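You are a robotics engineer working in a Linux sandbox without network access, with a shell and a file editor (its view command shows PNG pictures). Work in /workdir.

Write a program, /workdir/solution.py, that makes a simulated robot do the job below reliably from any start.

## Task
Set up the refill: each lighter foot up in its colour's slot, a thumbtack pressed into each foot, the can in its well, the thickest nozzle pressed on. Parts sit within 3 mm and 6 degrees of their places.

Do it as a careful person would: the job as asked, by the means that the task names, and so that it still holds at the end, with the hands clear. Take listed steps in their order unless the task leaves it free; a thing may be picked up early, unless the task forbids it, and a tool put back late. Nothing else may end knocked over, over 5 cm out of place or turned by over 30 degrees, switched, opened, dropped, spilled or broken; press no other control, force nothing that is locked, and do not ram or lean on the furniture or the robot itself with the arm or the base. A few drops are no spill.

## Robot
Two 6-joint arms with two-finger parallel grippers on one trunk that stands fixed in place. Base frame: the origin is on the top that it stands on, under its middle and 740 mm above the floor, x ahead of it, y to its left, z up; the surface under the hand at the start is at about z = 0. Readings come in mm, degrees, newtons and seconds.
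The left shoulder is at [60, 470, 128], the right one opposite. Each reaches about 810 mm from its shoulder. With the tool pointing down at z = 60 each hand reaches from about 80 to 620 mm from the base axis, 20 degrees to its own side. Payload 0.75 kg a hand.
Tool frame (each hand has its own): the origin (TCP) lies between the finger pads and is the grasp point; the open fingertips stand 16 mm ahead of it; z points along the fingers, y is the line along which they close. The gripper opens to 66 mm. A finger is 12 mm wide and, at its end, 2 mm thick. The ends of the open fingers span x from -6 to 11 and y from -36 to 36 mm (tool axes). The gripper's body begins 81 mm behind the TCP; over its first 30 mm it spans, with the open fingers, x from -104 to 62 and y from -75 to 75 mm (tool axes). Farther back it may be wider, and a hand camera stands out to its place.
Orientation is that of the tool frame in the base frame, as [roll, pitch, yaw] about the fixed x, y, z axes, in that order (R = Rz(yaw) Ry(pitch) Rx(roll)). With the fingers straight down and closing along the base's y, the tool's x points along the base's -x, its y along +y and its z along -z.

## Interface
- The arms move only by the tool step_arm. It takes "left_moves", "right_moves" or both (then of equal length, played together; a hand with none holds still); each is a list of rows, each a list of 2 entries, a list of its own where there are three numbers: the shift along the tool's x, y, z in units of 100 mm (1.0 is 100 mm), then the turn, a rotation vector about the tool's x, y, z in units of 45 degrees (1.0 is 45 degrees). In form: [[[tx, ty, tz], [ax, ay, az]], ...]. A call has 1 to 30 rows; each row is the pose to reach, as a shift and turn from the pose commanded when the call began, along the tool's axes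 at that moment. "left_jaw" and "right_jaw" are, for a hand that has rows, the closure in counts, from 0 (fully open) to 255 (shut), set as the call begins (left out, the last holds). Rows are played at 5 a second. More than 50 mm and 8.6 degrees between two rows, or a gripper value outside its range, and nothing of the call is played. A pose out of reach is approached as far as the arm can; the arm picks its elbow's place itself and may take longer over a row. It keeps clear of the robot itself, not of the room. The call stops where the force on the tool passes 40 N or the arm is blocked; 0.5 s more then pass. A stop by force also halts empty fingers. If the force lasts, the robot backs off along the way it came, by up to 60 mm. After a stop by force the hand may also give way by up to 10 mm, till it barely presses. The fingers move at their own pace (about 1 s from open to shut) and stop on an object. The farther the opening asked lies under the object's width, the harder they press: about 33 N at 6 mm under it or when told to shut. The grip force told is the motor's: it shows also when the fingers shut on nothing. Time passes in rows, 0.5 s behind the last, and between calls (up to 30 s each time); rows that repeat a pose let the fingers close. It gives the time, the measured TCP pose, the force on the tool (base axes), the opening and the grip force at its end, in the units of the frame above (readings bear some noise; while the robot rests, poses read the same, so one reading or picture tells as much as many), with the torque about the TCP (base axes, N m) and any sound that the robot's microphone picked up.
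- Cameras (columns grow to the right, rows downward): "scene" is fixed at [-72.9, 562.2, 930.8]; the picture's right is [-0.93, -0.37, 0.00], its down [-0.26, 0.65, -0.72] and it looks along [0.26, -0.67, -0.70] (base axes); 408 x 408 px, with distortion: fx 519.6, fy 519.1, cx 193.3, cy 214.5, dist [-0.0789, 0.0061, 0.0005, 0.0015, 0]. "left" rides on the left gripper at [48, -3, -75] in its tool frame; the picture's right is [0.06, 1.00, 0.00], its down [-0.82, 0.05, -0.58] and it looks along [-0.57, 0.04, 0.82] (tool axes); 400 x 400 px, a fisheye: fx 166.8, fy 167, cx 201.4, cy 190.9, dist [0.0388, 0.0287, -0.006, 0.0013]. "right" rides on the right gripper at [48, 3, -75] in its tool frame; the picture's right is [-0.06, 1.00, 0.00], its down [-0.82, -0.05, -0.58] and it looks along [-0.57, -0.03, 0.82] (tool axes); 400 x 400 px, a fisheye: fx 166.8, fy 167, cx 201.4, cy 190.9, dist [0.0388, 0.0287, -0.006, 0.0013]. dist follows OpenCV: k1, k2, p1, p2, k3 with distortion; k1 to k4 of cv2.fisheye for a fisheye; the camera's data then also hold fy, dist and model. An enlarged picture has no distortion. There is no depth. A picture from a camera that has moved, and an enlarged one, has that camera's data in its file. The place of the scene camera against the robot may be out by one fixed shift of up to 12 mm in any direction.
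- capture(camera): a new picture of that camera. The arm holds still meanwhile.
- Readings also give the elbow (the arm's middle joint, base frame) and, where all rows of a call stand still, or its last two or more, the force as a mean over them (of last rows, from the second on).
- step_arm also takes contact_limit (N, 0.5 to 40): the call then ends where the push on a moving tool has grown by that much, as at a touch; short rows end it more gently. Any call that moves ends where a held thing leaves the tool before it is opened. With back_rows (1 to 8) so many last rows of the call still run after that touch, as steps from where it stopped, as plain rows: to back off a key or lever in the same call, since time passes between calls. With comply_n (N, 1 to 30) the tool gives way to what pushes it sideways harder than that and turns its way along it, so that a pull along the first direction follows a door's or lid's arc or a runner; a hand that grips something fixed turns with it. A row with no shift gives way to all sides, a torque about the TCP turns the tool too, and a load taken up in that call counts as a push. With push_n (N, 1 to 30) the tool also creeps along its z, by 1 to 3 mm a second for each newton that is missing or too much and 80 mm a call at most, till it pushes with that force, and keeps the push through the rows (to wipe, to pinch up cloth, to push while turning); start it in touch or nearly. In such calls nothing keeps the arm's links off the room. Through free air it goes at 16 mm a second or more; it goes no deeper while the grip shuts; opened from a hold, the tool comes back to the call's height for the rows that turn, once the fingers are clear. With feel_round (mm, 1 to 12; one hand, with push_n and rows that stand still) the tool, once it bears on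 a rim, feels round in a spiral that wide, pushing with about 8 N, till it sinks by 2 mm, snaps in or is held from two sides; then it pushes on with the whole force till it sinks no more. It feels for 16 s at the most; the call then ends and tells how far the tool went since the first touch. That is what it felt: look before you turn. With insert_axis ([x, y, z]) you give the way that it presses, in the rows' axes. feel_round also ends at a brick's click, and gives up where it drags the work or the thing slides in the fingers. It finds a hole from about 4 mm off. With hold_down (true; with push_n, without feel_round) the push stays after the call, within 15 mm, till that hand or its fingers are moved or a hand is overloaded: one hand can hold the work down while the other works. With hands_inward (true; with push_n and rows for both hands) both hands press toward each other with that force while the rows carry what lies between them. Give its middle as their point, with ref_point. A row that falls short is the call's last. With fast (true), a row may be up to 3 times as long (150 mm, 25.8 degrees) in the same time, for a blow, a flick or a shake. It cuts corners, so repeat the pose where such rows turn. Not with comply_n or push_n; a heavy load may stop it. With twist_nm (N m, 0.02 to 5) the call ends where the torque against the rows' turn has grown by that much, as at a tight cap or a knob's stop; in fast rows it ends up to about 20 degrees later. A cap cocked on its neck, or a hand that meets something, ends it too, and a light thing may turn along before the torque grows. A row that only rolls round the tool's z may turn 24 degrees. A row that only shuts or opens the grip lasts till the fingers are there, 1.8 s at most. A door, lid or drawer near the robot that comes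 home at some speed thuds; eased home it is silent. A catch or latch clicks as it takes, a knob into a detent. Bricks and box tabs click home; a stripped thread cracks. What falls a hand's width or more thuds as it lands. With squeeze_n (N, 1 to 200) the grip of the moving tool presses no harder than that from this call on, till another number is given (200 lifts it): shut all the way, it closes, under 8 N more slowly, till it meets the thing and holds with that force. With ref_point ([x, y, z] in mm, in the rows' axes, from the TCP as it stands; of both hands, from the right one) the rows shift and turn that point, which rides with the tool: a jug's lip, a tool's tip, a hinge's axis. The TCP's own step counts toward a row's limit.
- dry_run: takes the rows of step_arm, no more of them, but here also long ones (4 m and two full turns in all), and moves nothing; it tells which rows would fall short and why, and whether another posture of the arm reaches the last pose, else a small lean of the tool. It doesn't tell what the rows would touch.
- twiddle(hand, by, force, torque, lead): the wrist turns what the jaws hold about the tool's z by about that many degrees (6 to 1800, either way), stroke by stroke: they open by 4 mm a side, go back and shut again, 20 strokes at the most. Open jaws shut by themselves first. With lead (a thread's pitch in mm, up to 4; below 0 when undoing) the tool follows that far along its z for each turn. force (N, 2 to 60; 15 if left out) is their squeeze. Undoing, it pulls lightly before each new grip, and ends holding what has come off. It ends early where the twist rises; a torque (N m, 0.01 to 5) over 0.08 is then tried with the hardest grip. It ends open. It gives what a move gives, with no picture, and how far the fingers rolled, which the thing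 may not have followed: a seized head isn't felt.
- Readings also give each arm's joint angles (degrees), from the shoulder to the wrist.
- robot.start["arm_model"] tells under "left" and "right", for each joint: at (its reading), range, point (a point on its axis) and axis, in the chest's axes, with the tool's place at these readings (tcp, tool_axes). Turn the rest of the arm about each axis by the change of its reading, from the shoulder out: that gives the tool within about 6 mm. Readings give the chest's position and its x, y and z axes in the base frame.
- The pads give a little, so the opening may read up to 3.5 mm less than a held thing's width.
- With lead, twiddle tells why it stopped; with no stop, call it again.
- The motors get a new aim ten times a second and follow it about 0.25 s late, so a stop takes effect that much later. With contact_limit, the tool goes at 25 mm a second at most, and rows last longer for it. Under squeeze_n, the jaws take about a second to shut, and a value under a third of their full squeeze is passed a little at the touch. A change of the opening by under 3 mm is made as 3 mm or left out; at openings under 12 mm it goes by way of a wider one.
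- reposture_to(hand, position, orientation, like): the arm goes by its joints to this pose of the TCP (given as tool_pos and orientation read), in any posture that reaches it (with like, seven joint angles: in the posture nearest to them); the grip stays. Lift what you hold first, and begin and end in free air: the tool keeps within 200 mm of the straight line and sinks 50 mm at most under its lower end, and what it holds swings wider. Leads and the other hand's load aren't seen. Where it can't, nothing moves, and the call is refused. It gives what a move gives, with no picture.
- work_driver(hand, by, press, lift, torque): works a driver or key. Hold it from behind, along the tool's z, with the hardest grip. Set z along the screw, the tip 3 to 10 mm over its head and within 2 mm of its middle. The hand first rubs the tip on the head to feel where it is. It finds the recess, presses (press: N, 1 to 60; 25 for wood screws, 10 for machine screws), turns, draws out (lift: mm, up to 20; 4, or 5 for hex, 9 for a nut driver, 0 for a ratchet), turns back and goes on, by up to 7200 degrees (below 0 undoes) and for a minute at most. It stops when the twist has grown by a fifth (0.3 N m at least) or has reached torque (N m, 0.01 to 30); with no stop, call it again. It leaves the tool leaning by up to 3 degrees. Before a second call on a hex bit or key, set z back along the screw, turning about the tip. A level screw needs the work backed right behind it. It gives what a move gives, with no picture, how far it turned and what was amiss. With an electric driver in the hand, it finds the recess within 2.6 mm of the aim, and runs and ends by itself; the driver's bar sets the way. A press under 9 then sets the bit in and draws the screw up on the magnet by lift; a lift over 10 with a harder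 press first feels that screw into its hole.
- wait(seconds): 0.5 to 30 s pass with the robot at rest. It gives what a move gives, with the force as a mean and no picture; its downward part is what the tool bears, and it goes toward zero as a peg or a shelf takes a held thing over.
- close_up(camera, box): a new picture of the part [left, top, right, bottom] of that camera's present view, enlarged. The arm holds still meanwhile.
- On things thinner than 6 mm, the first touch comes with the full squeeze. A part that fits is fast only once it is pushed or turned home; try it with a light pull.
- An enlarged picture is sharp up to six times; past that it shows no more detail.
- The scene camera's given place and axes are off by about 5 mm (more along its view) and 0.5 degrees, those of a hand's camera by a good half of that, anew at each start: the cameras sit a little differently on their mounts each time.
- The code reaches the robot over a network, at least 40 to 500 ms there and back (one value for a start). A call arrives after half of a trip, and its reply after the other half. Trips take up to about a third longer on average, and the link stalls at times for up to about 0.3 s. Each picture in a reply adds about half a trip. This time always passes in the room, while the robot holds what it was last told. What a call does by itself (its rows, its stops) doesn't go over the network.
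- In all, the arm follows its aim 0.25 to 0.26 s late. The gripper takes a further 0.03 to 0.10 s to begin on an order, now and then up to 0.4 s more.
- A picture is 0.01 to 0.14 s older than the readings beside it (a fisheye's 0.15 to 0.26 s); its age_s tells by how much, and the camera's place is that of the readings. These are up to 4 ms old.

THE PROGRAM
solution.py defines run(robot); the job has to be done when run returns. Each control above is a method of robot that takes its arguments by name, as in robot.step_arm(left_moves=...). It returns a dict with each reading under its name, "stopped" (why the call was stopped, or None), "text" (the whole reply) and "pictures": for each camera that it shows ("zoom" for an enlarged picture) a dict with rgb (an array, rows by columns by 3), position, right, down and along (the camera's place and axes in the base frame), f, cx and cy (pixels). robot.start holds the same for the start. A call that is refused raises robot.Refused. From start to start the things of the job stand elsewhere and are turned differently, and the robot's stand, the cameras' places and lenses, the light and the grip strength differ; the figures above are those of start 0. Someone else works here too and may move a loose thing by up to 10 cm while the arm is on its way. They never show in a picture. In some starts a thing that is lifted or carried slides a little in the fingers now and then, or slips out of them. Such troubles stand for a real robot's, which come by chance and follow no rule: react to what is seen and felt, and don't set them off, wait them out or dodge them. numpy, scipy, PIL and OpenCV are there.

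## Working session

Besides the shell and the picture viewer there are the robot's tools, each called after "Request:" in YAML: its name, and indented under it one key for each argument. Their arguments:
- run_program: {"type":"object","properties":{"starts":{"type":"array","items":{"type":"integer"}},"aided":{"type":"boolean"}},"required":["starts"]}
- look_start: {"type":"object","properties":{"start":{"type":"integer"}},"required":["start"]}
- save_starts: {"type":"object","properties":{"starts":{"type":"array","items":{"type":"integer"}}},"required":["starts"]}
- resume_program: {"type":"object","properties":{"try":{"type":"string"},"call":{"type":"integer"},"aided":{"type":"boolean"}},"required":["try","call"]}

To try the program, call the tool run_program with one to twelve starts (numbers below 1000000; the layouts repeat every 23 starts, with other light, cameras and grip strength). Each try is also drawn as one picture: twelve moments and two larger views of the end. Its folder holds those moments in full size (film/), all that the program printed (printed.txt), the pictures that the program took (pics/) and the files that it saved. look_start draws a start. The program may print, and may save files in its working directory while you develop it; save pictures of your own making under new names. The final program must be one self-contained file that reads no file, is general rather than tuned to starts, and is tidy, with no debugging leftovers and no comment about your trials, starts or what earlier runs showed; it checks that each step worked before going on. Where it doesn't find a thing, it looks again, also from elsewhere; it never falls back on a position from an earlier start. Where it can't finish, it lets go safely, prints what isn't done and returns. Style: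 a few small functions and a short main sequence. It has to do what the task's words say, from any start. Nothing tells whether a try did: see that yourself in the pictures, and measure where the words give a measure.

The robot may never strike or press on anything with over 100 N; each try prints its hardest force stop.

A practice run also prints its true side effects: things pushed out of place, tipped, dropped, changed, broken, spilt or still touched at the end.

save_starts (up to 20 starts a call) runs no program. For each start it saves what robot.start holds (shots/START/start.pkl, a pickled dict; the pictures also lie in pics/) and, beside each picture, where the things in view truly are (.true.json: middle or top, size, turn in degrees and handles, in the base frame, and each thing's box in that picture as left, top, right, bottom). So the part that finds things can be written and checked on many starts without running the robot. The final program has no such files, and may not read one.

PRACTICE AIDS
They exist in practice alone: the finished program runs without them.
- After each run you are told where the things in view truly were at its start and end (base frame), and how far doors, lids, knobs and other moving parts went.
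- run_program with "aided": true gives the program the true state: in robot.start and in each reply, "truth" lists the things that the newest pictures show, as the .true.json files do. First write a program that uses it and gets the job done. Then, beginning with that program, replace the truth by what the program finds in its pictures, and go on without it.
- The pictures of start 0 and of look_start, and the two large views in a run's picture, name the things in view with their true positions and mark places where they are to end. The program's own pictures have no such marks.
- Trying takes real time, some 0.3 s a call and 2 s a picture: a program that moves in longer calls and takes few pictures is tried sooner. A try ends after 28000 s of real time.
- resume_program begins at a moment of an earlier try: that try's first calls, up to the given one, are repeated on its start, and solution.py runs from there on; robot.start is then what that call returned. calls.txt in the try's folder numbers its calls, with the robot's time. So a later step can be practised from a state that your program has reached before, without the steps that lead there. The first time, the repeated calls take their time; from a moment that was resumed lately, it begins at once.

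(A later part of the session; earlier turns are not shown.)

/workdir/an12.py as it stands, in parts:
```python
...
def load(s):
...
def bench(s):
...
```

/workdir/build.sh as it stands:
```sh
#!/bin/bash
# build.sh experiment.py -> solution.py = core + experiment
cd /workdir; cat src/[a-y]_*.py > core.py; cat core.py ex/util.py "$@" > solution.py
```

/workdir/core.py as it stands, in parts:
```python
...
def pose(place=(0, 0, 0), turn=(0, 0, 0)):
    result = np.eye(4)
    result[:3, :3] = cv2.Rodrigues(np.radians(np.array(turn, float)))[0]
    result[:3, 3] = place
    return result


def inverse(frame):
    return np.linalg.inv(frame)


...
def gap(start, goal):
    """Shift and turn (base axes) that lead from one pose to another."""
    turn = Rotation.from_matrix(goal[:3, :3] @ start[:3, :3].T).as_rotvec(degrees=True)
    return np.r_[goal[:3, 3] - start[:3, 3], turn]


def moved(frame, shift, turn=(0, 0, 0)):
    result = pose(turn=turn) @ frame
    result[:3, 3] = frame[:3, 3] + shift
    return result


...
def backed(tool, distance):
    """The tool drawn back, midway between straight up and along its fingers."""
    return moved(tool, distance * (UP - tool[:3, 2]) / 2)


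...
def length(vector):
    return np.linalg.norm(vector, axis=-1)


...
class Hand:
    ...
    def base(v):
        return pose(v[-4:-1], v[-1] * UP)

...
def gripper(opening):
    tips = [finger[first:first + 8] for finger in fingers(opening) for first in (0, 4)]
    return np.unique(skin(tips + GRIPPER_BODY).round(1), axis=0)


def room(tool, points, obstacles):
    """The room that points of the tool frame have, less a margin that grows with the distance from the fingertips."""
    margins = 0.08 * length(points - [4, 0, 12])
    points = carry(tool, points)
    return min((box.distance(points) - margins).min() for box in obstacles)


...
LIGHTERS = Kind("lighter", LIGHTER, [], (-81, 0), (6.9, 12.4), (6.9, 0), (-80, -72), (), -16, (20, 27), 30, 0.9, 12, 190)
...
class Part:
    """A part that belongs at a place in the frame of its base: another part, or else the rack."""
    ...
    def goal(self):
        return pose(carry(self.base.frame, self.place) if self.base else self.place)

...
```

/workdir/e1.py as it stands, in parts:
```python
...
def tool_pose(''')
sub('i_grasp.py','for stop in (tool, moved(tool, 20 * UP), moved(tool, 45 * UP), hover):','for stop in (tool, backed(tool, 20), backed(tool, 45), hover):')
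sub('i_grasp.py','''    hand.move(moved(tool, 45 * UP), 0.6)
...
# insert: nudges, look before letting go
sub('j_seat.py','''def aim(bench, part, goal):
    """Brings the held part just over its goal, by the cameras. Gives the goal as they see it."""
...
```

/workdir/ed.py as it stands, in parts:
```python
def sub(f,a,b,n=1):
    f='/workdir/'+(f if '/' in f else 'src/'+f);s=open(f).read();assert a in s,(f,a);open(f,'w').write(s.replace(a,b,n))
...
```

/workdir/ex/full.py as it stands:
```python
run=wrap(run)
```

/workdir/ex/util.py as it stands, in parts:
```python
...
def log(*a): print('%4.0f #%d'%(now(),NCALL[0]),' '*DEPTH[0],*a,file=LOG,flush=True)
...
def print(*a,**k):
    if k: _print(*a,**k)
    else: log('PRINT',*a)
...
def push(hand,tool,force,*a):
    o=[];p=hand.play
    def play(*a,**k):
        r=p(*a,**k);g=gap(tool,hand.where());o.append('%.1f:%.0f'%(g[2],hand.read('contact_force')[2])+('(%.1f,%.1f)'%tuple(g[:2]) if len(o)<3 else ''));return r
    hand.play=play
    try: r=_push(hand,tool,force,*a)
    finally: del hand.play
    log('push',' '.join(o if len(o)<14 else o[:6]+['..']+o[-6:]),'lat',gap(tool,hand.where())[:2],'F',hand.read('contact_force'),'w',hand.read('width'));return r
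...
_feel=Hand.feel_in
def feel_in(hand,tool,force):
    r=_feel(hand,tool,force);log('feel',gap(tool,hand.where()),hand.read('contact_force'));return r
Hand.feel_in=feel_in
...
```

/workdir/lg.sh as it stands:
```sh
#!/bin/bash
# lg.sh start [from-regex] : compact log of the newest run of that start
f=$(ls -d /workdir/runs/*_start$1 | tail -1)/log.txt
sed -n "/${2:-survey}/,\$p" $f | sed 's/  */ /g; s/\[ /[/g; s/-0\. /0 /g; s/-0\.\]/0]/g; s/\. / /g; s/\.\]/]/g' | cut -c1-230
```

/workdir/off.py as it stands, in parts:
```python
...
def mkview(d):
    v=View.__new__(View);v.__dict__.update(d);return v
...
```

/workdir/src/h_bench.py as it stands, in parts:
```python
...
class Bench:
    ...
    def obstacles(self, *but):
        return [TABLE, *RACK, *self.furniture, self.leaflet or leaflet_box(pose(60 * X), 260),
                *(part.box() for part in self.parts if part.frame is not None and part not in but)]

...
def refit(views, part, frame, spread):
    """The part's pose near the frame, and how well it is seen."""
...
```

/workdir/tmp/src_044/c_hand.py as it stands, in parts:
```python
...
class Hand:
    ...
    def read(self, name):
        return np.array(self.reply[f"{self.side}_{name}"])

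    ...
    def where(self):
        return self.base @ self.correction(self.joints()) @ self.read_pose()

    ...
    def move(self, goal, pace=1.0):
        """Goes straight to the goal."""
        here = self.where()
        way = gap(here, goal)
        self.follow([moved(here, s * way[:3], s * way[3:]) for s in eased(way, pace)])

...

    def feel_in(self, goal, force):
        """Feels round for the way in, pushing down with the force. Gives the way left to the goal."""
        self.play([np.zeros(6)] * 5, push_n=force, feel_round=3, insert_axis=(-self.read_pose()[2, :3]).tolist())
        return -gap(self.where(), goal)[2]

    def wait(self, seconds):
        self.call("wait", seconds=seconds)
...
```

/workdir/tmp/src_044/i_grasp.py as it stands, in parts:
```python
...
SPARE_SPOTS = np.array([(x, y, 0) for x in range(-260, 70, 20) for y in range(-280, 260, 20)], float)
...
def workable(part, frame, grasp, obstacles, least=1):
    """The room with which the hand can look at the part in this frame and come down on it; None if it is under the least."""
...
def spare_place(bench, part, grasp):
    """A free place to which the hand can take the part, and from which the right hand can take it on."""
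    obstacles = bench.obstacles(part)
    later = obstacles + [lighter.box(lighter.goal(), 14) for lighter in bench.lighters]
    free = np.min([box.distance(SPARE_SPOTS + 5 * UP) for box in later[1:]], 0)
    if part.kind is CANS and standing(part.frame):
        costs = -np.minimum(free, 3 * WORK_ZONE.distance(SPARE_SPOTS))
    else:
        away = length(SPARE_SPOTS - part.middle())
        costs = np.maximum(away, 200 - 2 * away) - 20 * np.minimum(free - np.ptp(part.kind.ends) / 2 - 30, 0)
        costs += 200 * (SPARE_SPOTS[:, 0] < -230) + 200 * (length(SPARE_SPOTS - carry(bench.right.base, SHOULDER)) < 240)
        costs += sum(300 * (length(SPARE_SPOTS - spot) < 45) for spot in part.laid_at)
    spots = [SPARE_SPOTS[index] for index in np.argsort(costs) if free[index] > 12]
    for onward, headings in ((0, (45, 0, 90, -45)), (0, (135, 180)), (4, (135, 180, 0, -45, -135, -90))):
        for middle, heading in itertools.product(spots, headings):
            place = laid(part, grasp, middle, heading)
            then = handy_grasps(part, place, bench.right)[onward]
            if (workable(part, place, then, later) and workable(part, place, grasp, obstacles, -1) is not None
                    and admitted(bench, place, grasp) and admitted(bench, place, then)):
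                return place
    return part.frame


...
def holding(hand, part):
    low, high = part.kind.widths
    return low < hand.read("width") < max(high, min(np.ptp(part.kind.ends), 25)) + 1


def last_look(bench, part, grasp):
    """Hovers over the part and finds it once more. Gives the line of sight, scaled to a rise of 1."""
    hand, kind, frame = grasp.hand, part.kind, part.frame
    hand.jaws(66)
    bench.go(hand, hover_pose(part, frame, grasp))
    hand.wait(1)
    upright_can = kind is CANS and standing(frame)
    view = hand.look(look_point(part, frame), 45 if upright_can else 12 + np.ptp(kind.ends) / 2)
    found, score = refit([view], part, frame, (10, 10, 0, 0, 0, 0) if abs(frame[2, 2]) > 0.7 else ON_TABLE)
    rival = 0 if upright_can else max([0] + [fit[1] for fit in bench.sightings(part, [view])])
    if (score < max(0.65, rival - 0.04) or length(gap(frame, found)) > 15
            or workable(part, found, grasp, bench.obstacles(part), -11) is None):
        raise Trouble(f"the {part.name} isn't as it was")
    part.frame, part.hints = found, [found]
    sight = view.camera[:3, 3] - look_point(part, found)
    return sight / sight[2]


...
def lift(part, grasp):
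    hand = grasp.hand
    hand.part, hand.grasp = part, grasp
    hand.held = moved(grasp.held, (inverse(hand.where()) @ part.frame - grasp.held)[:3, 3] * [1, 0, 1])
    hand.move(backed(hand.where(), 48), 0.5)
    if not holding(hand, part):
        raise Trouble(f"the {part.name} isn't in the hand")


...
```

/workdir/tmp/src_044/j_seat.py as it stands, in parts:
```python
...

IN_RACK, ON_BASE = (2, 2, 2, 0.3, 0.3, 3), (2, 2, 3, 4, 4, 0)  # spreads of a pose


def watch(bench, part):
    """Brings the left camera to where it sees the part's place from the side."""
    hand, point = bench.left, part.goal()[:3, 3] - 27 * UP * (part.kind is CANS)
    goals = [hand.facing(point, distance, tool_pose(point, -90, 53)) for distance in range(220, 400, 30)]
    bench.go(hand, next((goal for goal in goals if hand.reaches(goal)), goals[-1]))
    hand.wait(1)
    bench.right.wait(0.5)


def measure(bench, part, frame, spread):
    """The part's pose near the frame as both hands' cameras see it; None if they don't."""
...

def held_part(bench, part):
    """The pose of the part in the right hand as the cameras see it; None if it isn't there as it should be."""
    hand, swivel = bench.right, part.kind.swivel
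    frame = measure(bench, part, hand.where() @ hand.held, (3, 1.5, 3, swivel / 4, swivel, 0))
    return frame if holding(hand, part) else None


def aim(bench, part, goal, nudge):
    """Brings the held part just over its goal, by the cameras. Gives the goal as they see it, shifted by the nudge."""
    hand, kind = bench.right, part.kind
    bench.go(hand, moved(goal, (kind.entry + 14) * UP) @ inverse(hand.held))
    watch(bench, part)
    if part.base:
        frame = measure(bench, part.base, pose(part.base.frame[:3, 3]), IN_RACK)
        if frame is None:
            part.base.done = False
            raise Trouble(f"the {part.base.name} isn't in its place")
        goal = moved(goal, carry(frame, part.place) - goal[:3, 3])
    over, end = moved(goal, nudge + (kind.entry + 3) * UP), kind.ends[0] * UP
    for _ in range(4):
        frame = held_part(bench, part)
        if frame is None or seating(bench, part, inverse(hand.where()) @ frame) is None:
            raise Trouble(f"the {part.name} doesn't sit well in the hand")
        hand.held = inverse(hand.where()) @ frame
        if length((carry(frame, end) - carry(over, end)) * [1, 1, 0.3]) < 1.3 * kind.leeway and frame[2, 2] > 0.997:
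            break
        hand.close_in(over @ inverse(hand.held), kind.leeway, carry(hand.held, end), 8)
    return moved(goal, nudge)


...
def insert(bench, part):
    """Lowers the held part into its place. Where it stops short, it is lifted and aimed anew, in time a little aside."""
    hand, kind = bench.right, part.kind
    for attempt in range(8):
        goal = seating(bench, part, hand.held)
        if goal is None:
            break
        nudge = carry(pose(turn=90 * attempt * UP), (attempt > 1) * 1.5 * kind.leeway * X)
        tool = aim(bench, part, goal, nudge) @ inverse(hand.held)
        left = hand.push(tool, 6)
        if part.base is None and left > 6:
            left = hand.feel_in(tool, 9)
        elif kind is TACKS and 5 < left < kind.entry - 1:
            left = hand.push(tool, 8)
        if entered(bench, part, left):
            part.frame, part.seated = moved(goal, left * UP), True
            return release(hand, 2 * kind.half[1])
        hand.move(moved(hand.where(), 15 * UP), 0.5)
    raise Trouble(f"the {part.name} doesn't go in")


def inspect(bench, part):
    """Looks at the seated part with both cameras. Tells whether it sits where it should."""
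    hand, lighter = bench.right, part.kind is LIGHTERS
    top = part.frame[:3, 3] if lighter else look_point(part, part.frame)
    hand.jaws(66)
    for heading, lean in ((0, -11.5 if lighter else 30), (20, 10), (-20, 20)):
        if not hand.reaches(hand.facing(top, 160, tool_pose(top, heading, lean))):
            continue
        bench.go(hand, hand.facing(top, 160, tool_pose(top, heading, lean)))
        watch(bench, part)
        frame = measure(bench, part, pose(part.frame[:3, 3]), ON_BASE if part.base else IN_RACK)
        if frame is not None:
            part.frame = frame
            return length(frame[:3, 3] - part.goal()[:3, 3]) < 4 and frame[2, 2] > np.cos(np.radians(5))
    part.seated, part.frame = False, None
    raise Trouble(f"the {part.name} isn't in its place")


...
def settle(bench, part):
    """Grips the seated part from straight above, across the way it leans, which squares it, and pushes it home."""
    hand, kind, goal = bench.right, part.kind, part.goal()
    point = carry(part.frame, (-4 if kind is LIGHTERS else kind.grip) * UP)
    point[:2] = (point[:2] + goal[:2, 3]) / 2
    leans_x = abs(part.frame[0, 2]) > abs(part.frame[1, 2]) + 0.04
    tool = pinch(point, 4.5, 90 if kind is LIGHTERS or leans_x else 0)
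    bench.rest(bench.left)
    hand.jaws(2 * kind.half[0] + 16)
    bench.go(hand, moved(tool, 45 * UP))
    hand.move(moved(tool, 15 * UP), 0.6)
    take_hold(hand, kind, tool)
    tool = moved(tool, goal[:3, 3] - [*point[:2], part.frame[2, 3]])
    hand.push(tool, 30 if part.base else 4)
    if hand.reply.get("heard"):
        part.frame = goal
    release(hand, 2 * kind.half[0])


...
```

View /workdir/tmp/a.png

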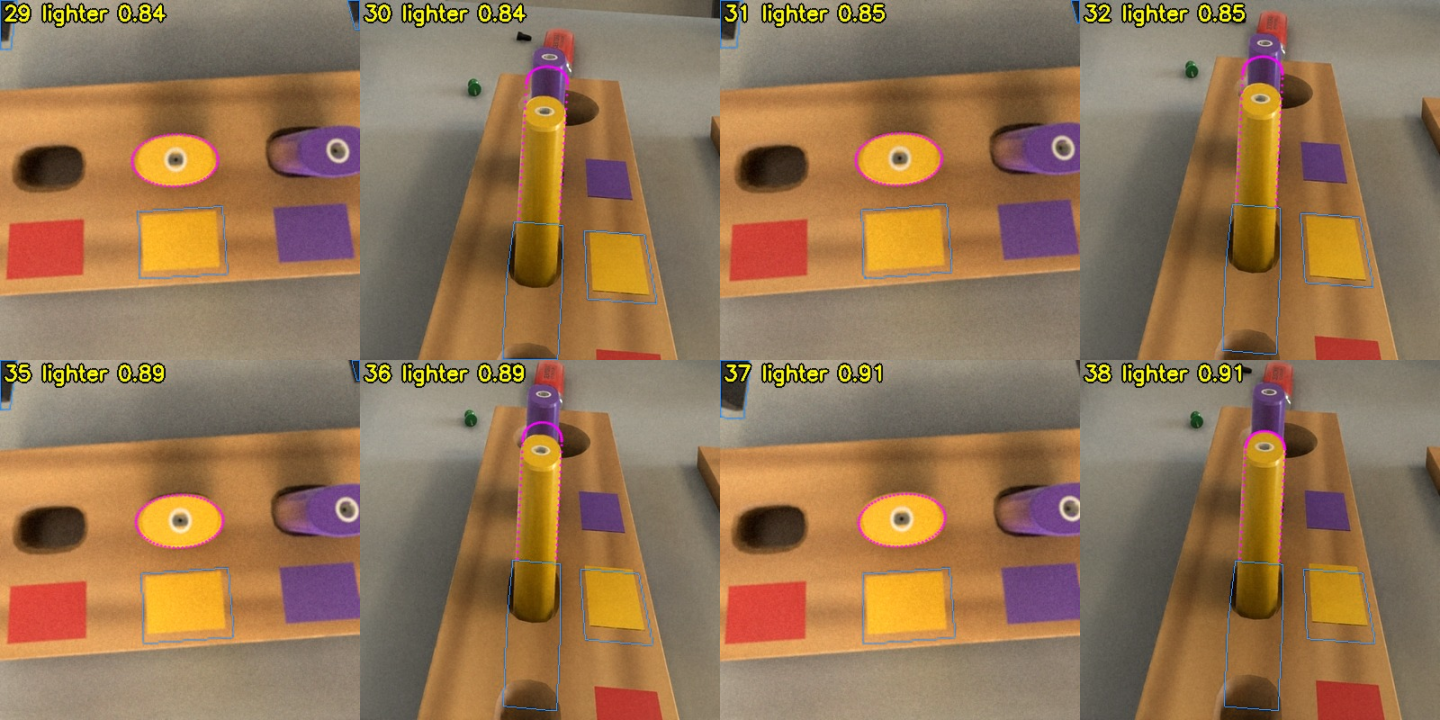

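```bash
cd /workdir && ./build.sh ex/full.py && cat > an26.py <<'E'
import sys,glob,copy
from off import *
def mk(D): return [mkview(dict(d)) for d in D]
for f in sorted(glob.glob('runs/044_start[2]*/views.pkl')+glob.glob('runs/044_start6[12]*/views.pkl')):
    for V in pickle.load(open(f,'rb')):
        if len(V)==8 and V[2]=='lighter' and len(V[1])==2 and V[5][4]<1:
            n,D,_,col,frame,spread,F,sc=V
            part=Part(LIGHTERS,col,(0,0,0));part.seated=True;o=[]
            for z0 in (None,101):
              for sz in (2,8):
                vs=mk(D);fr=frame if z0 is None else pose([*frame[:2,3],z0])
                G,s=refit(vs,part,fr,(2,2,sz,.3,.3,3));dz=vs[1].camera[2,3]-D[1]['camera'][2,3]
                o.append('%s z%.1f %.2f'%(G[:2,3].round(1),G[2,3]-dz/2,s))
            print(f[5:16],n,'%.1f'%frame[2,3],' | '.join(o))
E
timeout 570 python an26.py
```

```text
044_start27 15 88.6 [ 6.3 -9. ] z88.8 0.89 | [ 6.3 -9. ] z89.1 0.89 | [ 5.6 -9.1] z99.8 0.83 | [ 6.3 -9. ] z89.4 0.89
044_start27 17 88.8 [ 5.8 -9.1] z89.2 0.91 | [ 5.7 -9.1] z89.7 0.91 | [ 5.2 -9. ] z98.3 0.85 | [ 5.7 -9.1] z89.7 0.91
044_start27 29 101.0 [ 5.7 41. ] z98.7 0.84 | [ 5.7 40.8] z89.2 0.91 | [ 5.7 40.9] z98.7 0.84 | [ 5.7 40.8] z89.2 0.91
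044_start27 31 98.7 [ 5.9 41.2] z97.3 0.85 | [ 5.9 40.9] z88.6 0.91 | [ 5.8 41.2] z97.7 0.84 | [ 5.9 40.9] z88.6 0.91
044_start27 33 97.3 [ 6.1 41.4] z96.2 0.87 | [ 6.2 41.2] z88.9 0.92 | [ 6.1 41.3] z98.1 0.85 | [ 6.2 41.2] z89.0 0.92
044_start27 35 96.2 [ 5.9 41.3] z93.6 0.89 | [ 5.9 41. ] z88.7 0.93 | [ 5.9 41.3] z98.1 0.86 | [ 5.9 41. ] z88.8 0.93
044_start27 37 93.6 [ 5.7 41.1] z89.2 0.91 | [ 5.8 41.1] z88.7 0.92 | [ 5.7 41.3] z97.6 0.85 | [ 5.8 41.2] z89.0 0.92
044_start27 39 89.2 [ 5.4 41. ] z88.7 0.93 | [ 5.4 41. ] z88.8 0.92 | [ 5.3 41.1] z98.2 0.85 | [ 5.3 41. ] z88.9 0.92
044_start27 48 87.7 [ 6.4 91.7] z87.2 0.94 | [ 6.4 91.7] z87.2 0.94 | [ 6.4 91.9] z98.2 0.71 | [ 6.4 91.7] z87.2 0.94
044_start27 50 87.2 [ 6.  91.6] z87.2 0.94 | [ 6.  91.6] z87.2 0.94 | [ 6.  91.8] z99.1 0.68 | [ 6.  91.6] z87.3 0.94
044_start27 58 89.2 [ 5.7 -9.7] z87.8 0.94 | [ 5.7 -9.7] z87.8 0.94 | [ 5.2 -9.6] z99.3 0.73 | [ 5.7 -9.7] z87.8 0.94
044_start27 73 88.7 [ 6.1 40.5] z87.5 0.94 | [ 6.1 40.5] z87.5 0.94 | [ 5.3 40.5] z98.7 0.73 | [ 6.1 40.5] z87.5 0.94
044_start27 91 87.2 [ 5.9 90.4] z86.9 0.91 | [ 5.9 90.4] z86.9 0.91 | [ 5.8 90.3] z98.4 0.71 | [ 5.9 90.4] z86.9 0.91
044_start27 155 89.2 [ 5.4 -9.4] z89.3 0.81 | [ 5.4 -9.4] z89.5 0.81 | [ 5.4 -9.2] z98.2 0.71 | [ 5.4 -9.4] z89.8 0.80
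044_start27 157 88.7 [ 6.9 40.9] z88.5 0.82 | [ 6.9 40.9] z88.5 0.80 | [ 6.3 41.2] z97.5 0.73 | [ 6.8 40.8] z88.7 0.81
044_start27 159 87.2 [ 6.4 91.1] z86.9 0.76 | [ 6.4 91.1] z86.1 0.77 | [ 6.4 91.1] z97.3 0.58 | [ 6.4 91.1] z86.9 0.76
044_start29 16 88.0 [ 6.6 -9.5] z88.6 0.92 | [ 6.6 -9.5] z88.9 0.92 | [ 6.3 -9.4] z99.0 0.82 | [ 6.6 -9.5] z89.0 0.91
044_start29 18 88.6 [ 6.4 -9.5] z88.6 0.92 | [ 6.4 -9.5] z88.7 0.92 | [ 6.3 -9.4] z98.3 0.83 | [ 6.4 -9.5] z88.9 0.92
044_start29 30 87.4 [ 6.  41.5] z88.4 0.93 | [ 6.  41.4] z88.7 0.92 | [ 5.9 41.4] z99.0 0.85 | [ 5.9 41.5] z89.1 0.92
044_start29 32 88.4 [ 6.4 41.4] z88.4 0.92 | [ 6.3 41.4] z88.6 0.92 | [ 6.3 41.8] z98.0 0.86 | [ 6.3 41.5] z88.9 0.92
044_start29 41 86.7 [ 6.3 91.4] z87.7 0.95 | [ 6.3 91.4] z87.7 0.95 | [ 6.2 91.3] z96.9 0.75 | [ 6.3 91.4] z87.8 0.95
044_start29 43 87.7 [ 5.9 91.4] z87.8 0.83 | [ 5.9 91.4] z87.9 0.83 | [ 5.9 91.4] z97.5 0.66 | [ 5.9 91.4] z87.9 0.82
044_start29 48 88.6 [  6.4 -10.2] z87.7 0.93 | [  6.4 -10.2] z87.7 0.93 | [  6.  -10.1] z99.4 0.72 | [  6.4 -10.2] z87.7 0.93
044_start29 63 88.4 [ 7.1 40.7] z87.6 0.94 | [ 7.1 40.7] z87.6 0.94 | [ 6.5 40.7] z99.1 0.71 | [ 7.1 40.7] z87.6 0.94
044_start29 78 87.8 [ 6.1 90.8] z87.3 0.95 | [ 6.1 90.8] z87.3 0.95 | [ 6.  90.8] z98.0 0.76 | [ 6.1 90.8] z87.3 0.95
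044_start29 121 88.6 [ 6.7 -9.3] z88.1 0.81 | [ 6.7 -9.3] z88.3 0.80 | [ 6.9 -9.2] z97.4 0.69 | [ 6.7 -9.3] z88.5 0.80
044_start29 123 88.4 [ 6.4 40.9] z88.6 0.82 | [ 6.3 40.9] z89.0 0.81 | [ 6.5 40.9] z97.8 0.73 | [ 6.3 40.9] z89.2 0.81
044_start29 125 87.8 [ 5.2 90.6] z87.7 0.73 | [ 5.1 90.6] z87.6 0.73 | [ 5.  90.6] z96.8 0.58 | [ 5.2 90.6] z87.7 0.73
044_start61 15 87.7 [ 6.4 -9.1] z88.5 0.92 | [ 6.4 -9.1] z88.8 0.91 | [ 6. -9.] z98.4 0.83 | [ 6.4 -9.1] z89.0 0.91
044_start61 17 88.5 [ 6.4 -9.4] z88.3 0.92 | [ 6.4 -9.4] z88.6 0.91 | [ 6.  -9.2] z98.6 0.83 | [ 6.4 -9.4] z88.9 0.91
044_start61 26 87.5 [ 6.7 41. ] z88.1 0.90 | [ 6.6 41. ] z88.5 0.90 | [ 5.9 41.2] z98.9 0.84 | [ 6.  41.1] z89.1 0.91
044_start61 28 88.1 [ 5.9 40.4] z88.3 0.89 | [ 5.9 40.5] z88.5 0.89 | [ 5.8 40.8] z98.2 0.83 | [ 5.9 40.5] z88.7 0.89
044_start61 37 87.7 [ 5.7 90.3] z87.7 0.94 | [ 5.7 90.3] z87.8 0.94 | [ 5.6 90.4] z96.7 0.77 | [ 5.7 90.3] z87.8 0.94
044_start61 39 87.7 [ 5.4 90.2] z87.8 0.95 | [ 5.4 90.2] z87.8 0.95 | [ 5.3 90.3] z97.6 0.76 | [ 5.4 90.2] z87.9 0.94
044_start61 47 88.3 [ 6.7 -9.3] z87.3 0.95 | [ 6.7 -9.3] z87.3 0.95 | [ 6.7 -9.3] z102.7 0.67 | [ 6.7 -9.3] z87.3 0.94
044_start61 65 88.3 [ 5.8 40.2] z87.3 0.95 | [ 5.8 40.2] z87.3 0.95 | [ 5.8 40.3] z98.3 0.72 | [ 5.8 40.2] z87.3 0.95
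044_start61 83 87.8 [ 5.6 90.2] z87.0 0.96 | [ 5.6 90.2] z87.0 0.96 | [ 5.5 90.2] z96.9 0.78 | [ 5.6 90.2] z87.0 0.96
044_start61 131 88.3 [ 6.8 -9.6] z88.5 0.80 | [ 6.8 -9.5] z88.9 0.79 | [ 7.  -9.4] z97.8 0.68 | [ 6.8 -9.5] z89.2 0.78
044_start61 133 88.3 [ 6.5 39.8] z88.3 0.81 | [ 6.5 39.8] z88.5 0.81 | [ 5.7 40. ] z100.5 0.69 | [ 6.5 39.8] z88.8 0.80
044_start61 135 87.8 [ 6.  90.3] z87.8 0.78 | [ 6.  90.3] z87.8 0.78 | [ 5.9 90.3] z95.7 0.66 | [ 6.  90.3] z87.8 0.78
044_start62 18 86.0 [  7.1 -10.3] z87.0 0.89 | [  7.1 -10.3] z87.3 0.89 | [  6.  -10.8] z96.7 0.82 | [  7.1 -10.3] z87.4 0.89
044_start62 20 87.0 [  6.9 -10. ] z87.4 0.92 | [  6.9 -10. ] z87.6 0.91 | [  6.6 -10.3] z97.7 0.83 | [  6.9 -10. ] z87.5 0.91
044_start62 32 86.3 [ 6.7 39.5] z86.5 0.89 | [ 6.7 39.5] z86.6 0.89 | [ 5.3 40.3] z99.6 0.80 | [ 6.7 39.5] z86.8 0.88
044_start62 34 86.5 [ 5.6 40.4] z87.1 0.91 | [ 5.6 40.2] z87.9 0.90 | [ 5.6 39.8] z99.6 0.82 | [ 5.6 40.2] z88.1 0.90
044_start62 43 86.7 [ 5.4 89.9] z87.9 0.94 | [ 5.4 89.9] z88.1 0.93 | [ 5.3 89.7] z95.9 0.81 | [ 5.4 89.8] z88.2 0.93
044_start62 45 87.9 [ 5.6 90. ] z87.8 0.93 | [ 5.6 89.9] z88.0 0.92 | [ 5.5 89.6] z95.9 0.82 | [ 5.6 89.9] z88.1 0.92
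044_start62 53 87.4 [ 6.5 -9.8] z86.5 0.94 | [ 6.5 -9.8] z86.5 0.94 | [ 6.3 -9.8] z99.2 0.70 | [ 6.5 -9.8] z86.5 0.94
044_start62 71 87.1 [ 6.3 39.9] z86.5 0.94 | [ 6.3 39.9] z86.5 0.94 | [ 5.4 40. ] z100.7 0.69 | [ 6.3 39.9] z86.5 0.94
044_start62 86 87.8 [ 5.8 90. ] z86.6 0.93 | [ 5.8 90. ] z86.6 0.93 | [ 5.8 90. ] z100.0 0.77 | [ 5.8 90. ] z86.6 0.93
044_start62 141 87.4 [  6.8 -10.7] z87.1 0.82 | [  6.8 -10.7] z87.2 0.82 | [  7.1 -10.6] z96.6 0.69 | [  6.8 -10.7] z87.2 0.81
044_start62 143 87.1 [ 6.4 39.2] z87.6 0.80 | [ 6.4 39.2] z87.9 0.79 | [ 6.5 39.1] z99.8 0.67 | [ 6.4 39.2] z88.0 0.79
044_start62 145 87.8 [ 5.7 89.3] z88.0 0.74 | [ 5.7 89.3] z88.1 0.74 | [ 5.3 89.2] z96.4 0.65 | [ 5.7 89.3] z88.2 0.74
```

```bash
cd /workdir && ./lg.sh 55 | grep -n "\*\*\|!!" | head -20; ./lg.sh 55 | awk '$1>=230 && $1<=620' | cut -c1-200; ./lg.sh 65 | grep -B12 -A4 "force" | cut -c1-200
```

```text
75: 744 #328 ** left stopped in row 15 (left hand): the force on the tool passed its limit at 48 N (the readings are from after the stop); None [1 131.8 34.2] [-1.5 0.3 3.3]
76: 757 #331 ** left stopped in row 15 (left hand): the force on the tool passed its limit at 47 N (the readings are from after the stop); None [1 131.8 38 ] [-1.4 0.5 4.5]
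80: 776 #343 !! the black nozzle on the blue can isn't in the hand
250:1946 #912 ** right snap [6.3 -6.3 107.6] [1.6 3.2 13.6]
281:2174 #1029 ** right snap [6.2 44 108 ] [0.6 1.3 16.8]
312:2417 #1152 ** right snap [6.8 94.3 108 ] [0.1 1.3 13.8]
410:3198 #1525 ** right snap [3.1 -74.2 162.8] [1 2 17.2]
 261 #132 spot@0 ['[-180.3 71.8 127.3] tilt[0 0] yaw0 0.95']
 266 #136 refit@1 can [-180.9 71.1 127.3] tilt[0 0] yaw-0 0.93 moved [-0.6 -0.7 0 ] dz0.0
 266 #136 = None 
 278 #138 make_way blue can
 281 #140 make_way tack purple lighter
 292 #145 spot@2 ['[-45.4 154.8 4.4] down-55 0.89']
 292 #145 clear_away tack purple lighter
 298 #147 easiest_grasp tack purple lighter
 298 #148 = <right open24> 3.78 
 298 #148 pick tack purple lighter <right open24>
 307 #152 refit@3 thumbta [-45.1 154.3 4.4] down-55 0.94 moved [0.3 -0.5 0 ] dz0.0
 307 #152 spot@4 ['[-45.1 154.3 4.4] down-55 0.94']
 328 #159 close_in 4 [-0.6 0.1 -0.9] [-0.1 -0.1 -0.2]
 335 #165 push 4.2:2(0.6,-0.4) 3.5:3(0.8,0.2) 2.1:2(0.8,-0.3) 1.0:2 -0.5:2 -1.0:9 lat [0.8 0 ] F [0.9 2.3 8.8] w 23.7
 340 #168 grip 7.8/32N/7
 342 #169 = None [-47 157 16] head-55 lean0 roll0 w7.8
 342 #169 spare_place tack purple lighter <right open24>
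 342 #171 = [-178.6 -38.6 4.5] down45 
 362 #181 push 8.7:2(0.7,0.4) 6.2:3(0.6,0.9) 4.0:4(-0.6,-0.0) 1.6:3 0.7:3 -0.7:9 lat [-0.7 -0.4] F [0.3 -1.8 8.7] w 7.8
 372 #188 make_way tack yellow lighter
 380 #194 spot@5 ['[-68.5 -45.5 4.4] down-43 0.92']
 380 #194 clear_away tack yellow lighter
 386 #196 easiest_grasp tack yellow lighter
 386 #203 = <right open34> 2.73 
 386 #203 pick tack yellow lighter <right open34>
 401 #208 refit@6 thumbta [-68.1 -46.2 4.4] down-43 0.86 moved [0.4 -0.6 0 ] dz0.0
 401 #208 spot@7 ['[-68.1 -46.2 4.4] down-43 0.87']
 416 #213 close_in 2 [-0.2 -0.6 -1.4] [-0.5 -0.1 -0.1]
 422 #218 push 4.7:4(-0.1,0.9) 3.5:4(0.1,1.0) 2.2:3(0.0,0.8) 0.2:6 0.2:9 lat [-0.2 0 ] F [-0.3 -0.6 8.9] w 33.8
 428 #222 grip 7.8/32N/4
 429 #223 = None [-75 -42 17] head167 lean0 roll180 w7.8
 429 #223 spare_place tack yellow lighter <right open34>
 429 #225 = [0 -158 4.5] down90 
 454 #237 push 8.5:3(1.9,0.7) 6.1:4(0.4,-0.3) 3.8:3(0.5,-0.1) 2.7:3 1.0:2 0.9:12 lat [0.3 -0.2] F [-1.5 -2.1 12.2] w 7.8
 465 #245 make_way tack red lighter
 472 #250 spot@8 ['[-42.1 70.8 4.4] down-89 0.76']
 472 #250 clear_away tack red lighter
 478 #252 easiest_grasp tack red lighter
 478 #255 = <right open38> -3.94 
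 478 #255 easiest_grasp tack red lighter black nozzle
 478 #258 = <right open38> -3.94 
 478 #258 easiest_grasp black nozzle
 478 #262 = <left open22> -7.06 
 478 #262 pick tack red lighter <right open38>
 573 #266 refit@9 thumbta [-42.2 70.9 4.4] down-88 0.88 moved [-0.2 0.1 0 ] dz0.0
 573 #266 spot@10 ['[-42.2 70.9 4.4] down-88 0.88']
 588 #271 close_in 2 [0.4 -0.1 0.2] [0.3 0.1 -0.1]
 592 #275 push 3.4:3(-0.6,0.0) 2.2:3(-0.7,-0.4) 0.2:3(-0.9,-0.3) -0.3:6 lat [-0.9 -0.3] F [-2.7 -3.4 6.5] w 37.6
 595 #276 grip 11.8/32N/5
 597 #277 = None [-48 73 19] head2 lean23 roll0 w11.8
 597 #277 spare_place tack red lighter <right open38>
 597 #279 = [22 200 4.5] down0 
 616 #290 push 6.1:3(1.6,0.1) 5.1:3(0.3,0.6) 3.4:3(-0.5,-0.0) 2.3:3 -0.1:2 -0.6:4 -0.4:6 lat [-1 0.3] F [-1.7 -4.2 6.1] w 11.8
1196 #651 spot@60 ['[3.3 -132.4 6.4] down-56 0.94']
1196 #651 clear_away tack yellow lighter
1201 #653 easiest_grasp tack yellow lighter
1201 #658 = <right open34> 2.04 
1201 #658 pick tack yellow lighter <right open34>
1213 #662 refit@61 thumbta [2.6 -130 6.5] down-58 0.85 moved [-0.8 2.3 0 ] dz0.0
1213 #662 spot@62 ['[2.6 -130 6.5] down-58 0.85']
1228 #668 close_in 3 [-0.6 -0.1 -0.2] [0.1 -0.1 0 ]
1235 #675 push 3.2:4(0.7,0.2) 2.4:4(0.3,0.2) 0.7:3(0.3,0.1) -0.4:2 -1.5:3 -2.5:7 -2.5:11 lat [0.3 -0.1] F [-1.8 -2.6 11.4] w 33.8
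1244 #677 close_in 2 [1 0.4 -0.2] [0.1 -0.1 0 ]
1249 #681 push 3.1:2(-1.5,-0.5) 0.9:3(-1.1,-0.8) 0.1:5(-0.9,-0.7) -0.0:11 lat [-0.7 -0.7] F [-5.1 -1.5 10.9] w 33.1
1253 #684 grip 23.9/33N/4
1254 #685 ** right stopped in row 4 (right hand): the force on the tool passed its limit at 49 N (the readings are from after the stop); None [-0.8 -131.4 18.6] [3.2 1.9 -3.6]
1254 #685 !! the right arm was stopped: stopped in row 4 (right hand): the force on the tool passed its limit at 49 N (the readings are from after the stop); the commanded pose is now the measured one
1254 #685 PRINT Trouble: the right arm was stopped: stopped in row 4 (right hand): the force on the tool passed its limit at 49 N (the readings are from after the stop); the commanded pose is now the 
1259 #689 install tack yellow lighter
1259 #689 make_way blue can
1268 #695 spot@63 ['[3 -132.5 6.4] down-56 0.94']
1268 #695 clear_away tack yellow lighter
```

```bash
cd /workdir && grep -h "entered blue can\|entered [a-z]* lighter" runs/04[0-4]*/log.txt runs/03[5-9]*/log.txt | awk '{v=$NF+0; k=($5=="can")?"can":"lighter"; if (v>3) print k, v; n[k]++} END{for(k in n) print k, n[k], "in all"}'; grep -h "feel " runs/04[0-4]*/log.txt runs/03[5-9]*/log.txt | cut -c1-120
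```

```text
lighter 14.03
can 12 in all
lighter 36 in all
 391 #228    feel [ 0.9  1.1  0.5 -0.1 -1.6  0.6] [-1.5 -1.9  2.1]
 652 #369    feel [ 1.7  1.   0.2 -0.1 -1.1  0.5] [-3.  -1.2  1.7]
 417 #243    feel [ 0.4  0.7  0.3  0.3 -1.6  0.6] [-2.5 -1.2  1.3]
 580 #295    feel [-2.7  0.8 29.2  0.2 -1.5  4. ] [1.4 0.2 6.5]
 608 #313    feel [ 1.6  1.  23.3  0.9 -1.1  0.1] [0.8 0.  0. ]
 642 #334    feel [ 1.9  0.2 23.4  0.5 -0.9  0.2] [ 0.8 -0.4  0.2]
 683 #353    feel [ 1.  -0.2  0.3  1.5 -2.7  0.8] [-0.3  0.6  0.4]
 941 #485    feel [ 1.3  0.7  0.4  0.4 -1.2  0.1] [-1.  -1.8  0.8]
1071 #538    feel [-0.3  0.3 -0.5  0.2 -2.   1.1] [ 0.1 -2.7  0.3]
 337 #182    feel [-0.3 -0.6 -0.   1.8 -3.2  0.7] [-2.6 -1.6  2.3]
 816 #422    feel [ 1.5 -0.2 15.2  1.1 -0.9  3.5] [-0.3  1.9 13. ]
  82 #29  feel [-1.6  0.4  7.2 -0.5  0.7  3.7] [-11.4  -7.9  10.2]
 132 #47  feel [-1.1 -1.1  6.3  0.2 -1.3  0.9] [ 5.8 -1.   8.6]
 194 #66  feel [-1.5 -0.1  8.8  0.5 -0.2  0.1] [-0.3 -1.2  8.7]
  64 #21  feel [ 0.5  1.   8.   0.4 -0.6  0.3] [-8.4 -4.2 14.6]
 678 #365    feel [ 1.6 -0.6 14.   1.4 -1.3  2.2] [ 0.4  0.8 -0.6]
1047 #536    feel [ 0.   0.2 -1.4  0.1 -1.9  0.3] [-1.  -2.6 -0.7]
 625 #347    feel [-0.7  0.5 -1.4  0.5 -2.4  0.4] [-0.1 -0.3  0.5]
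1040 #550    feel [-0.4 -2.2 -0.2  2.5 -1.1  5.4] [-4.3  8.5  8.2]
 708 #394    feel [-1.   0.6 -0.4  0.4 -3.4  0.8] [-1.5 -1.2  1.8]
 884 #483    feel [-0.9  0.8  0.2  0.1 -2.4  1.2] [-1.1 -2.   1. ]
 508 #307    feel [ 0.7  0.6  0.3 -0.3 -0.2  0.3] [ 0.  -0.6  1.6]
 626 #405    feel [ 2.   1.3  0.6  0.5 -2.1  0.2] [-0.1 -1.4  0.6]
2630 #1492    feel [ 2.4  1.5  0.5  0.4 -2.8  0. ] [ 0.2 -2.6  0.9]
 254 #150    feel [ 0.6  0.7 -0.6  0.1 -1.7  0.2] [-1.   0.2  0. ]
 717 #383    feel [ 0.2  0.2 -0.3  0.2 -1.9  1.3] [-1.6 -1.   0.9]
 628 #278    feel [-0.1  0.3 -0.7  0.7 -1.2  0.6] [ 0.8  2.6 11.3]
 760 #472    feel [ 1.   0.4  0.1  0.1 -2.1 -0.1] [-1.   0.7  2.1]
```

```bash
cd /workdir && python - <<'E'
from ed import *
sub('j_seat.py','''
IN_RACK, ON_BASE = (2, 2, 2, 0.3, 0.3, 3), (2, 2, 3, 4, 4, 0)  # spreads of a pose


def watch''','''
def watch''')
sub('j_seat.py','''def held_part(bench, part):''','''def seated_part(bench, part):
    """The pose of the seated part as the cameras see it; None if it isn't there."""
    spread = (2, 2, 3, 4, 4, 0) if part.base else (2, 2, 8 if part.kind is LIGHTERS else 2, 0.3, 0.3, 3)
    return measure(bench, part, pose(part.frame[:3, 3]), spread)


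def held_part(bench, part):''')
sub('j_seat.py','frame = measure(bench, part.base, pose(part.base.frame[:3, 3]), IN_RACK)','frame = seated_part(bench, part.base)')
sub('j_seat.py','frame = measure(bench, part, pose(part.frame[:3, 3]), ON_BASE if part.base else IN_RACK)','frame = seated_part(bench, part)')
sub('j_seat.py','''            left = hand.feel_in(tool, 9)
''','''            hand.feel_in(9)
            left = hand.push(tool, 6)
''')
sub('c_hand.py','''    def feel_in(self, goal, force):
        """Feels round for the way in, pushing down with the force. Gives the way left to the goal."""''','''    def feel_in(self, force):
        """Feels round for the way in, pushing down with the force."""''')
sub('c_hand.py','''.tolist())
        return -gap(self.where(), goal)[2]

    def wait''','''.tolist())

    def wait''')
sub('j_seat.py','''    tool = moved(tool, goal[:3, 3] - [*point[:2], part.frame[2, 3]])
    hand.push(tool, 30 if part.base else 4)
''','''    if hand.read("width") > 2:
        hand.push(moved(tool, goal[:3, 3] - [*point[:2], part.frame[2, 3]]), 30 if part.base else 4)
''')
sub('i_grasp.py','''    if (score < max(0.65, rival - 0.04) or length(gap(frame, found)) > 15
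            or workable(part, found, grasp, bench.obstacles(part), -11) is None):
''','''    cramped = room(found @ inverse(grasp.held), gripper(round(grasp.opening)), bench.obstacles(part)) < -11
    if score < max(0.65, rival - 0.04) or length(gap(frame, found)) > 15 or cramped:
''')
sub('i_grasp.py','''    hand.move(backed(hand.where(), 48), 0.5)
''','''    if holding(hand, part):
        hand.move(backed(hand.where(), 48), 0.5)
''')
sub('i_grasp.py','''        costs += sum(300 *''','''        costs += 2 * np.maximum(0, -150 - SPARE_SPOTS[:, 1])  # toward the table's edge
        costs += sum(300 *''')
E
python - <<'E'
s=open('/workdir/ex/util.py').read()
s=s.replace("""def feel_in(hand,tool,force):
    r=_feel(hand,tool,force);log('feel',gap(tool,hand.where()),hand.read('contact_force'));return r""","""def feel_in(hand,force):
    _feel(hand,force);log('feel',hand.read('contact_force'))""")
open('/workdir/ex/util.py','w').write(s)
E
./build.sh ex/full.py; cat mock.py | head -80; cat an16.py
```

```text
# smoke test of the control flow on an ideal kinematic robot: mock.py LAYOUT [seed for mishaps]
import sys,os,pickle,types,numpy as np,random
D='/workdir/tmp/mock'+sys.argv[1];os.makedirs(D,exist_ok=True);os.chdir(D);sys.path.insert(0,'/workdir')
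s=int(sys.argv[1]);rnd=random.Random(int(sys.argv[2])) if len(sys.argv)>2 else None
src=open('/workdir/solution.py').read();i=src.find('# ---- dev harness');core,har=(src[:i],src[i:]) if i>0 else (src,'')
G={'__name__':'sol'};exec(compile(core,'solution.py','exec'),G);globals().update({k:v for k,v in G.items() if k[0]!='_'})
S=pickle.load(open(f'/workdir/shots/{s}/start.pkl','rb'));P,furn,leaf=pickle.load(open(f'/workdir/cache/layout{s%23}.pkl','rb'))
W=[dict(colour=c,frame=f) for c,f in P if f is not None];HS={};HELD={}
class Robot:
    start=S;Refused=type('Refused',(Exception,),{});state={k:v for k,v in S.items() if k!='pictures'}
    def wait(r,seconds): r.state=dict(r.state,time_s=r.state['time_s']+seconds,stopped=None,heard=None);return r.state
    def dry_run(r,**k): return {'text':'ok'}
    def step_arm(r,**k):
        side='left' if 'left_moves' in k else 'right';h=HS[side];rows=k[side+'_moves'];assert 0<len(rows)<=30
        d=np.diff(np.r_[np.zeros((1,2,3)),rows],axis=0);assert length(d[:,0]).max()<.5 and length(d[:,1]).max()*45<8.9,(length(d[:,0]).max(),length(d[:,1]).max()*45)
        T=h.read_pose()@pose(np.multiply(rows[-1][0],100),np.multiply(rows[-1][1],45));st=dict(r.state,stopped=None,heard=None);st['time_s']+=.5+len(rows)/5
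        q=h.solve(h.base@T,-25);st[side+'_contact_force']=[0,0,0.]
        if q is not None: st[side+'_joint angles']=np.insert(q,2,0).tolist()
        st[side+'_tool_pos']=T[:3,3].tolist();st[side+'_orientation']=Rotation.from_matrix(T[:3,:3]).as_euler('xyz',True).tolist();T=h.base@T
        if carry(T,np.vstack(fingers(20)))[:,2].min()<.2: st[side+'_contact_force']=[0,0,6.]
        if side in HELD:
            w,held=HELD[side];w['frame']=T@held;z=w['frame'][2,3];home=next((p for p in B0[0].parts if p.colour==w['colour'] and length(p.goal()[:2,3]-w['frame'][:2,3])<3),None) if standing(w['frame']) and w['frame'][0,3]>-9 and abs(w['frame'][1,3])<99 else None
            if home and z<home.goal()[2,3]+.8: st[side+'_contact_force']=[0,0,6.5 if k.get('squeeze_n') else 40];st['heard']='snap';w['frame'][2,3]=home.goal()[2,3];HELD[side]=(dict(w),held)
            if rnd and rnd.random()<.02 and not home and z>100 and w['colour'] in('green','black'):
                w['frame']=lying((*(T[:2,3]+[rnd.gauss(0,40),rnd.gauss(0,40)]),4.45),rnd.uniform(0,360),4) if rnd.random()<.6 or w['colour']=='black' else pose((-60,T[1,3],13.1),180*X)
                if RACK[0].distance(w['frame'][:3,3])<3: w['frame'][2,3]+=36
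                del HELD[side];st['stopped']='the held thing left the tool';st[side+'_width']=0.
        j=k.get(side+'_jaw')
        if j==255:
            w=min(W,key=lambda w:length(w['frame'][:3,3]-T[:3,3])*(.3 if w['colour'] not in('green','black') else 1)+50*(w['colour']!=WANT[0]));HELD[side]=w,inverse(T)@w['frame'];st[side+'_width']={'green':7.5,'black':4,'blue':38}.get(w['colour'],24)
        elif j is not None:
            st[side+'_width']=66*(1-j/255);w=HELD.pop(side,[None])[0]
            if w and -.95<w['frame'][2,2]<.7: w['frame']=lying((*w['frame'][:2,3],{'green':4.45,'black':3.8,'blue':19.6}.get(w['colour'],6.9)),bearing(-w['frame'][:3,2]))
        r.state=st;return st
WANT=[None];B0=[None]
def look(h,point,radius):
    v=View(dict(rgb=np.zeros((40,40,3),np.uint8),f=40,cx=20,cy=20),h.where()@h.seat());v.grey=np.ones(3);v.scale=1;v.point,v.radius=point,radius;return v
def spot(v,p): return [(w['frame'].copy(),.9) for w in W if w['colour']==p.colour and length((p.middle(w['frame'])-v.point)[:2])<v.radius and not(standing(w['frame']) and w['frame'][2,3]>80 and RACK[0].distance(w['frame'][:3,3]*[1,1,0])<0)]
def refit(views,p,f,spread):
    WANT[0]=p.colour;w=min((w for w in W if w['colour']==p.colour),key=lambda w:length(w['frame'][:3,3]-f[:3,3]));F=w['frame'].copy()
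    if abs(F[2,2])>.7: F=moved(f,F[:3,3]-f[:3,3])
    return F,.9*(length(F[:3,3]-f[:3,3])<12)
init=Bench.__init__
def binit(b,r):
    init(b,r);B0[0]=b;HS.update(left=b.left,right=b.right)
def learn(h):
    key='_'.join(str(x) for x in S['pictures']['right']['position']);h.base=pickle.load(open(f'/workdir/cache/{h.side}_{key}.pkl','rb'))[1];h.grey=np.ones(3)
Bench.__init__=binit;Hand.look=look;Hand.correction=lambda *a:np.eye(4)
G.update(spot=spot,refit=refit,find_leaflet=lambda v:leaf,find_clutter=lambda *a:furn[15:],slot_colours=lambda v:[c for c,f in P[:3]],learn_arm=learn)
exec(compile('\n'*core.count('\n')+har,'solution.py','exec'),G);G['note']=lambda *a:None;G.get('CAP',[0])[0]=9000
G['run'](Robot())
if har: os.system("grep -E 'PRINT|end real|Error' log.txt | cut -c1-140 | tail -12")
from an12 import *
def layout(s):
    b=bench(s);P,b.furniture,b.leaflet=pickle.load(open(f'cache/layout{s}.pkl','rb'))
    for p,(c,f) in zip(b.parts,P): p.colour,p.frame=c,f
    return b
def gtxt(p,g):
    if g is None: return 'NONE'
    T=p.frame@inverse(g.held);return '%s l%d h%d %s t%d o%d'%(g.hand.side[0].upper(),np.degrees(np.arccos(np.clip(-T[2,2],-1,1)))+.5,bearing(T[:3,2]-1e-3*T[:3,0]),'r0' if T[2,0]<0 else 'r180',np.degrees(np.arcsin(T[2,1])),g.opening)
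def clear(b,p,o):
    t=time.time();g,e=easiest_grasp(b,p);s='%s%s'%(p.kind.name[:3],p.middle()[:2].astype(int))
    if e<1: o.append('%s %.1f %s %.0fs'%(s,e,gtxt(p,g),time.time()-t))
    if g is None: return False
    f=spare_place(b,p,g)
    if f is p.frame: o.append(s+' NOPLACE');return False
    p.frame=f;return True
if __name__=='__main__':
  for s in map(int,sys.argv[1:]):
    t=time.time();b=layout(s);o=[];n=0
    if WORK_ZONE.distance(b.can.middle())<0: clear(b,b.can,o);n+=1
    for p in (*b.tacks,b.nozzle):
        if p.frame is not None and SLOTS.distance(p.middle())<85 and not in_well(p.middle()): clear(b,p,o);n+=1
    for p in b.parts:
        if p.frame is None or in_well(p.middle()): continue
        for k in range(4):
            if final_grasp(b,p): break
            n+=1
            if not clear(b,p,o): break
        if k>1: o.append('%s x%d'%(p.kind.name[:3],k))
        p.frame=p.goal();p.seated=True
    print(s,'%.0fs n%d'%(time.time()-t,n),' | '.join(o).replace('[ ','[').replace('  ',' '),flush=True)
```

```bash
cd /workdir && (timeout 570 python an16.py 0 1 2 3 4 5 6 7 8 9 > tmp/p0.txt 2>&1 & timeout 570 python an16.py 10 11 12 13 14 15 16 17 18 19 > tmp/p1.txt 2>&1; wait); cat tmp/p0.txt tmp/p1.txt
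```

```text
0 16s n5 
1 10s n5 
2 4s n4 
3 20s n6 
4 15s n6 
5 9s n5 
6 14s n3 
7 4s n3 
8 13s n6 
9 100s n8 thu[-42 72] -5.4 R l23 h-2 r0 t0 o37 37s | noz[ 4 117] -6.7 L l23 h-87 r180 t0 o21 35s
10 6s n3 
11 8s n5 
12 10s n5 
13 42s n7 noz[47 67] -6.4 R l8 h-176 r0 t0 o28 32s
14 17s n4 
15 15s n5 
16 52s n7 noz[-36 -47] -5.6 R l23 h0 r180 t0 o29 33s
17 11s n5 
18 3s n5 
19 13s n5 
```

```bash
cd /workdir && (timeout 400 python mock.py 13 > tmp/m1.txt 2>&1 & timeout 400 python mock.py 4 3 > tmp/m2.txt 2>&1; wait); cat tmp/m1.txt tmp/m2.txt; rm -rf tmp/src_045; cp -r src tmp/src_045
```

```text
1569 #1174  PRINT The refill is set up.
1569 #1174  end real 113 cpu 113
1519 #1131  PRINT The refill is set up.
1519 #1131  end real 70 cpu 70
```

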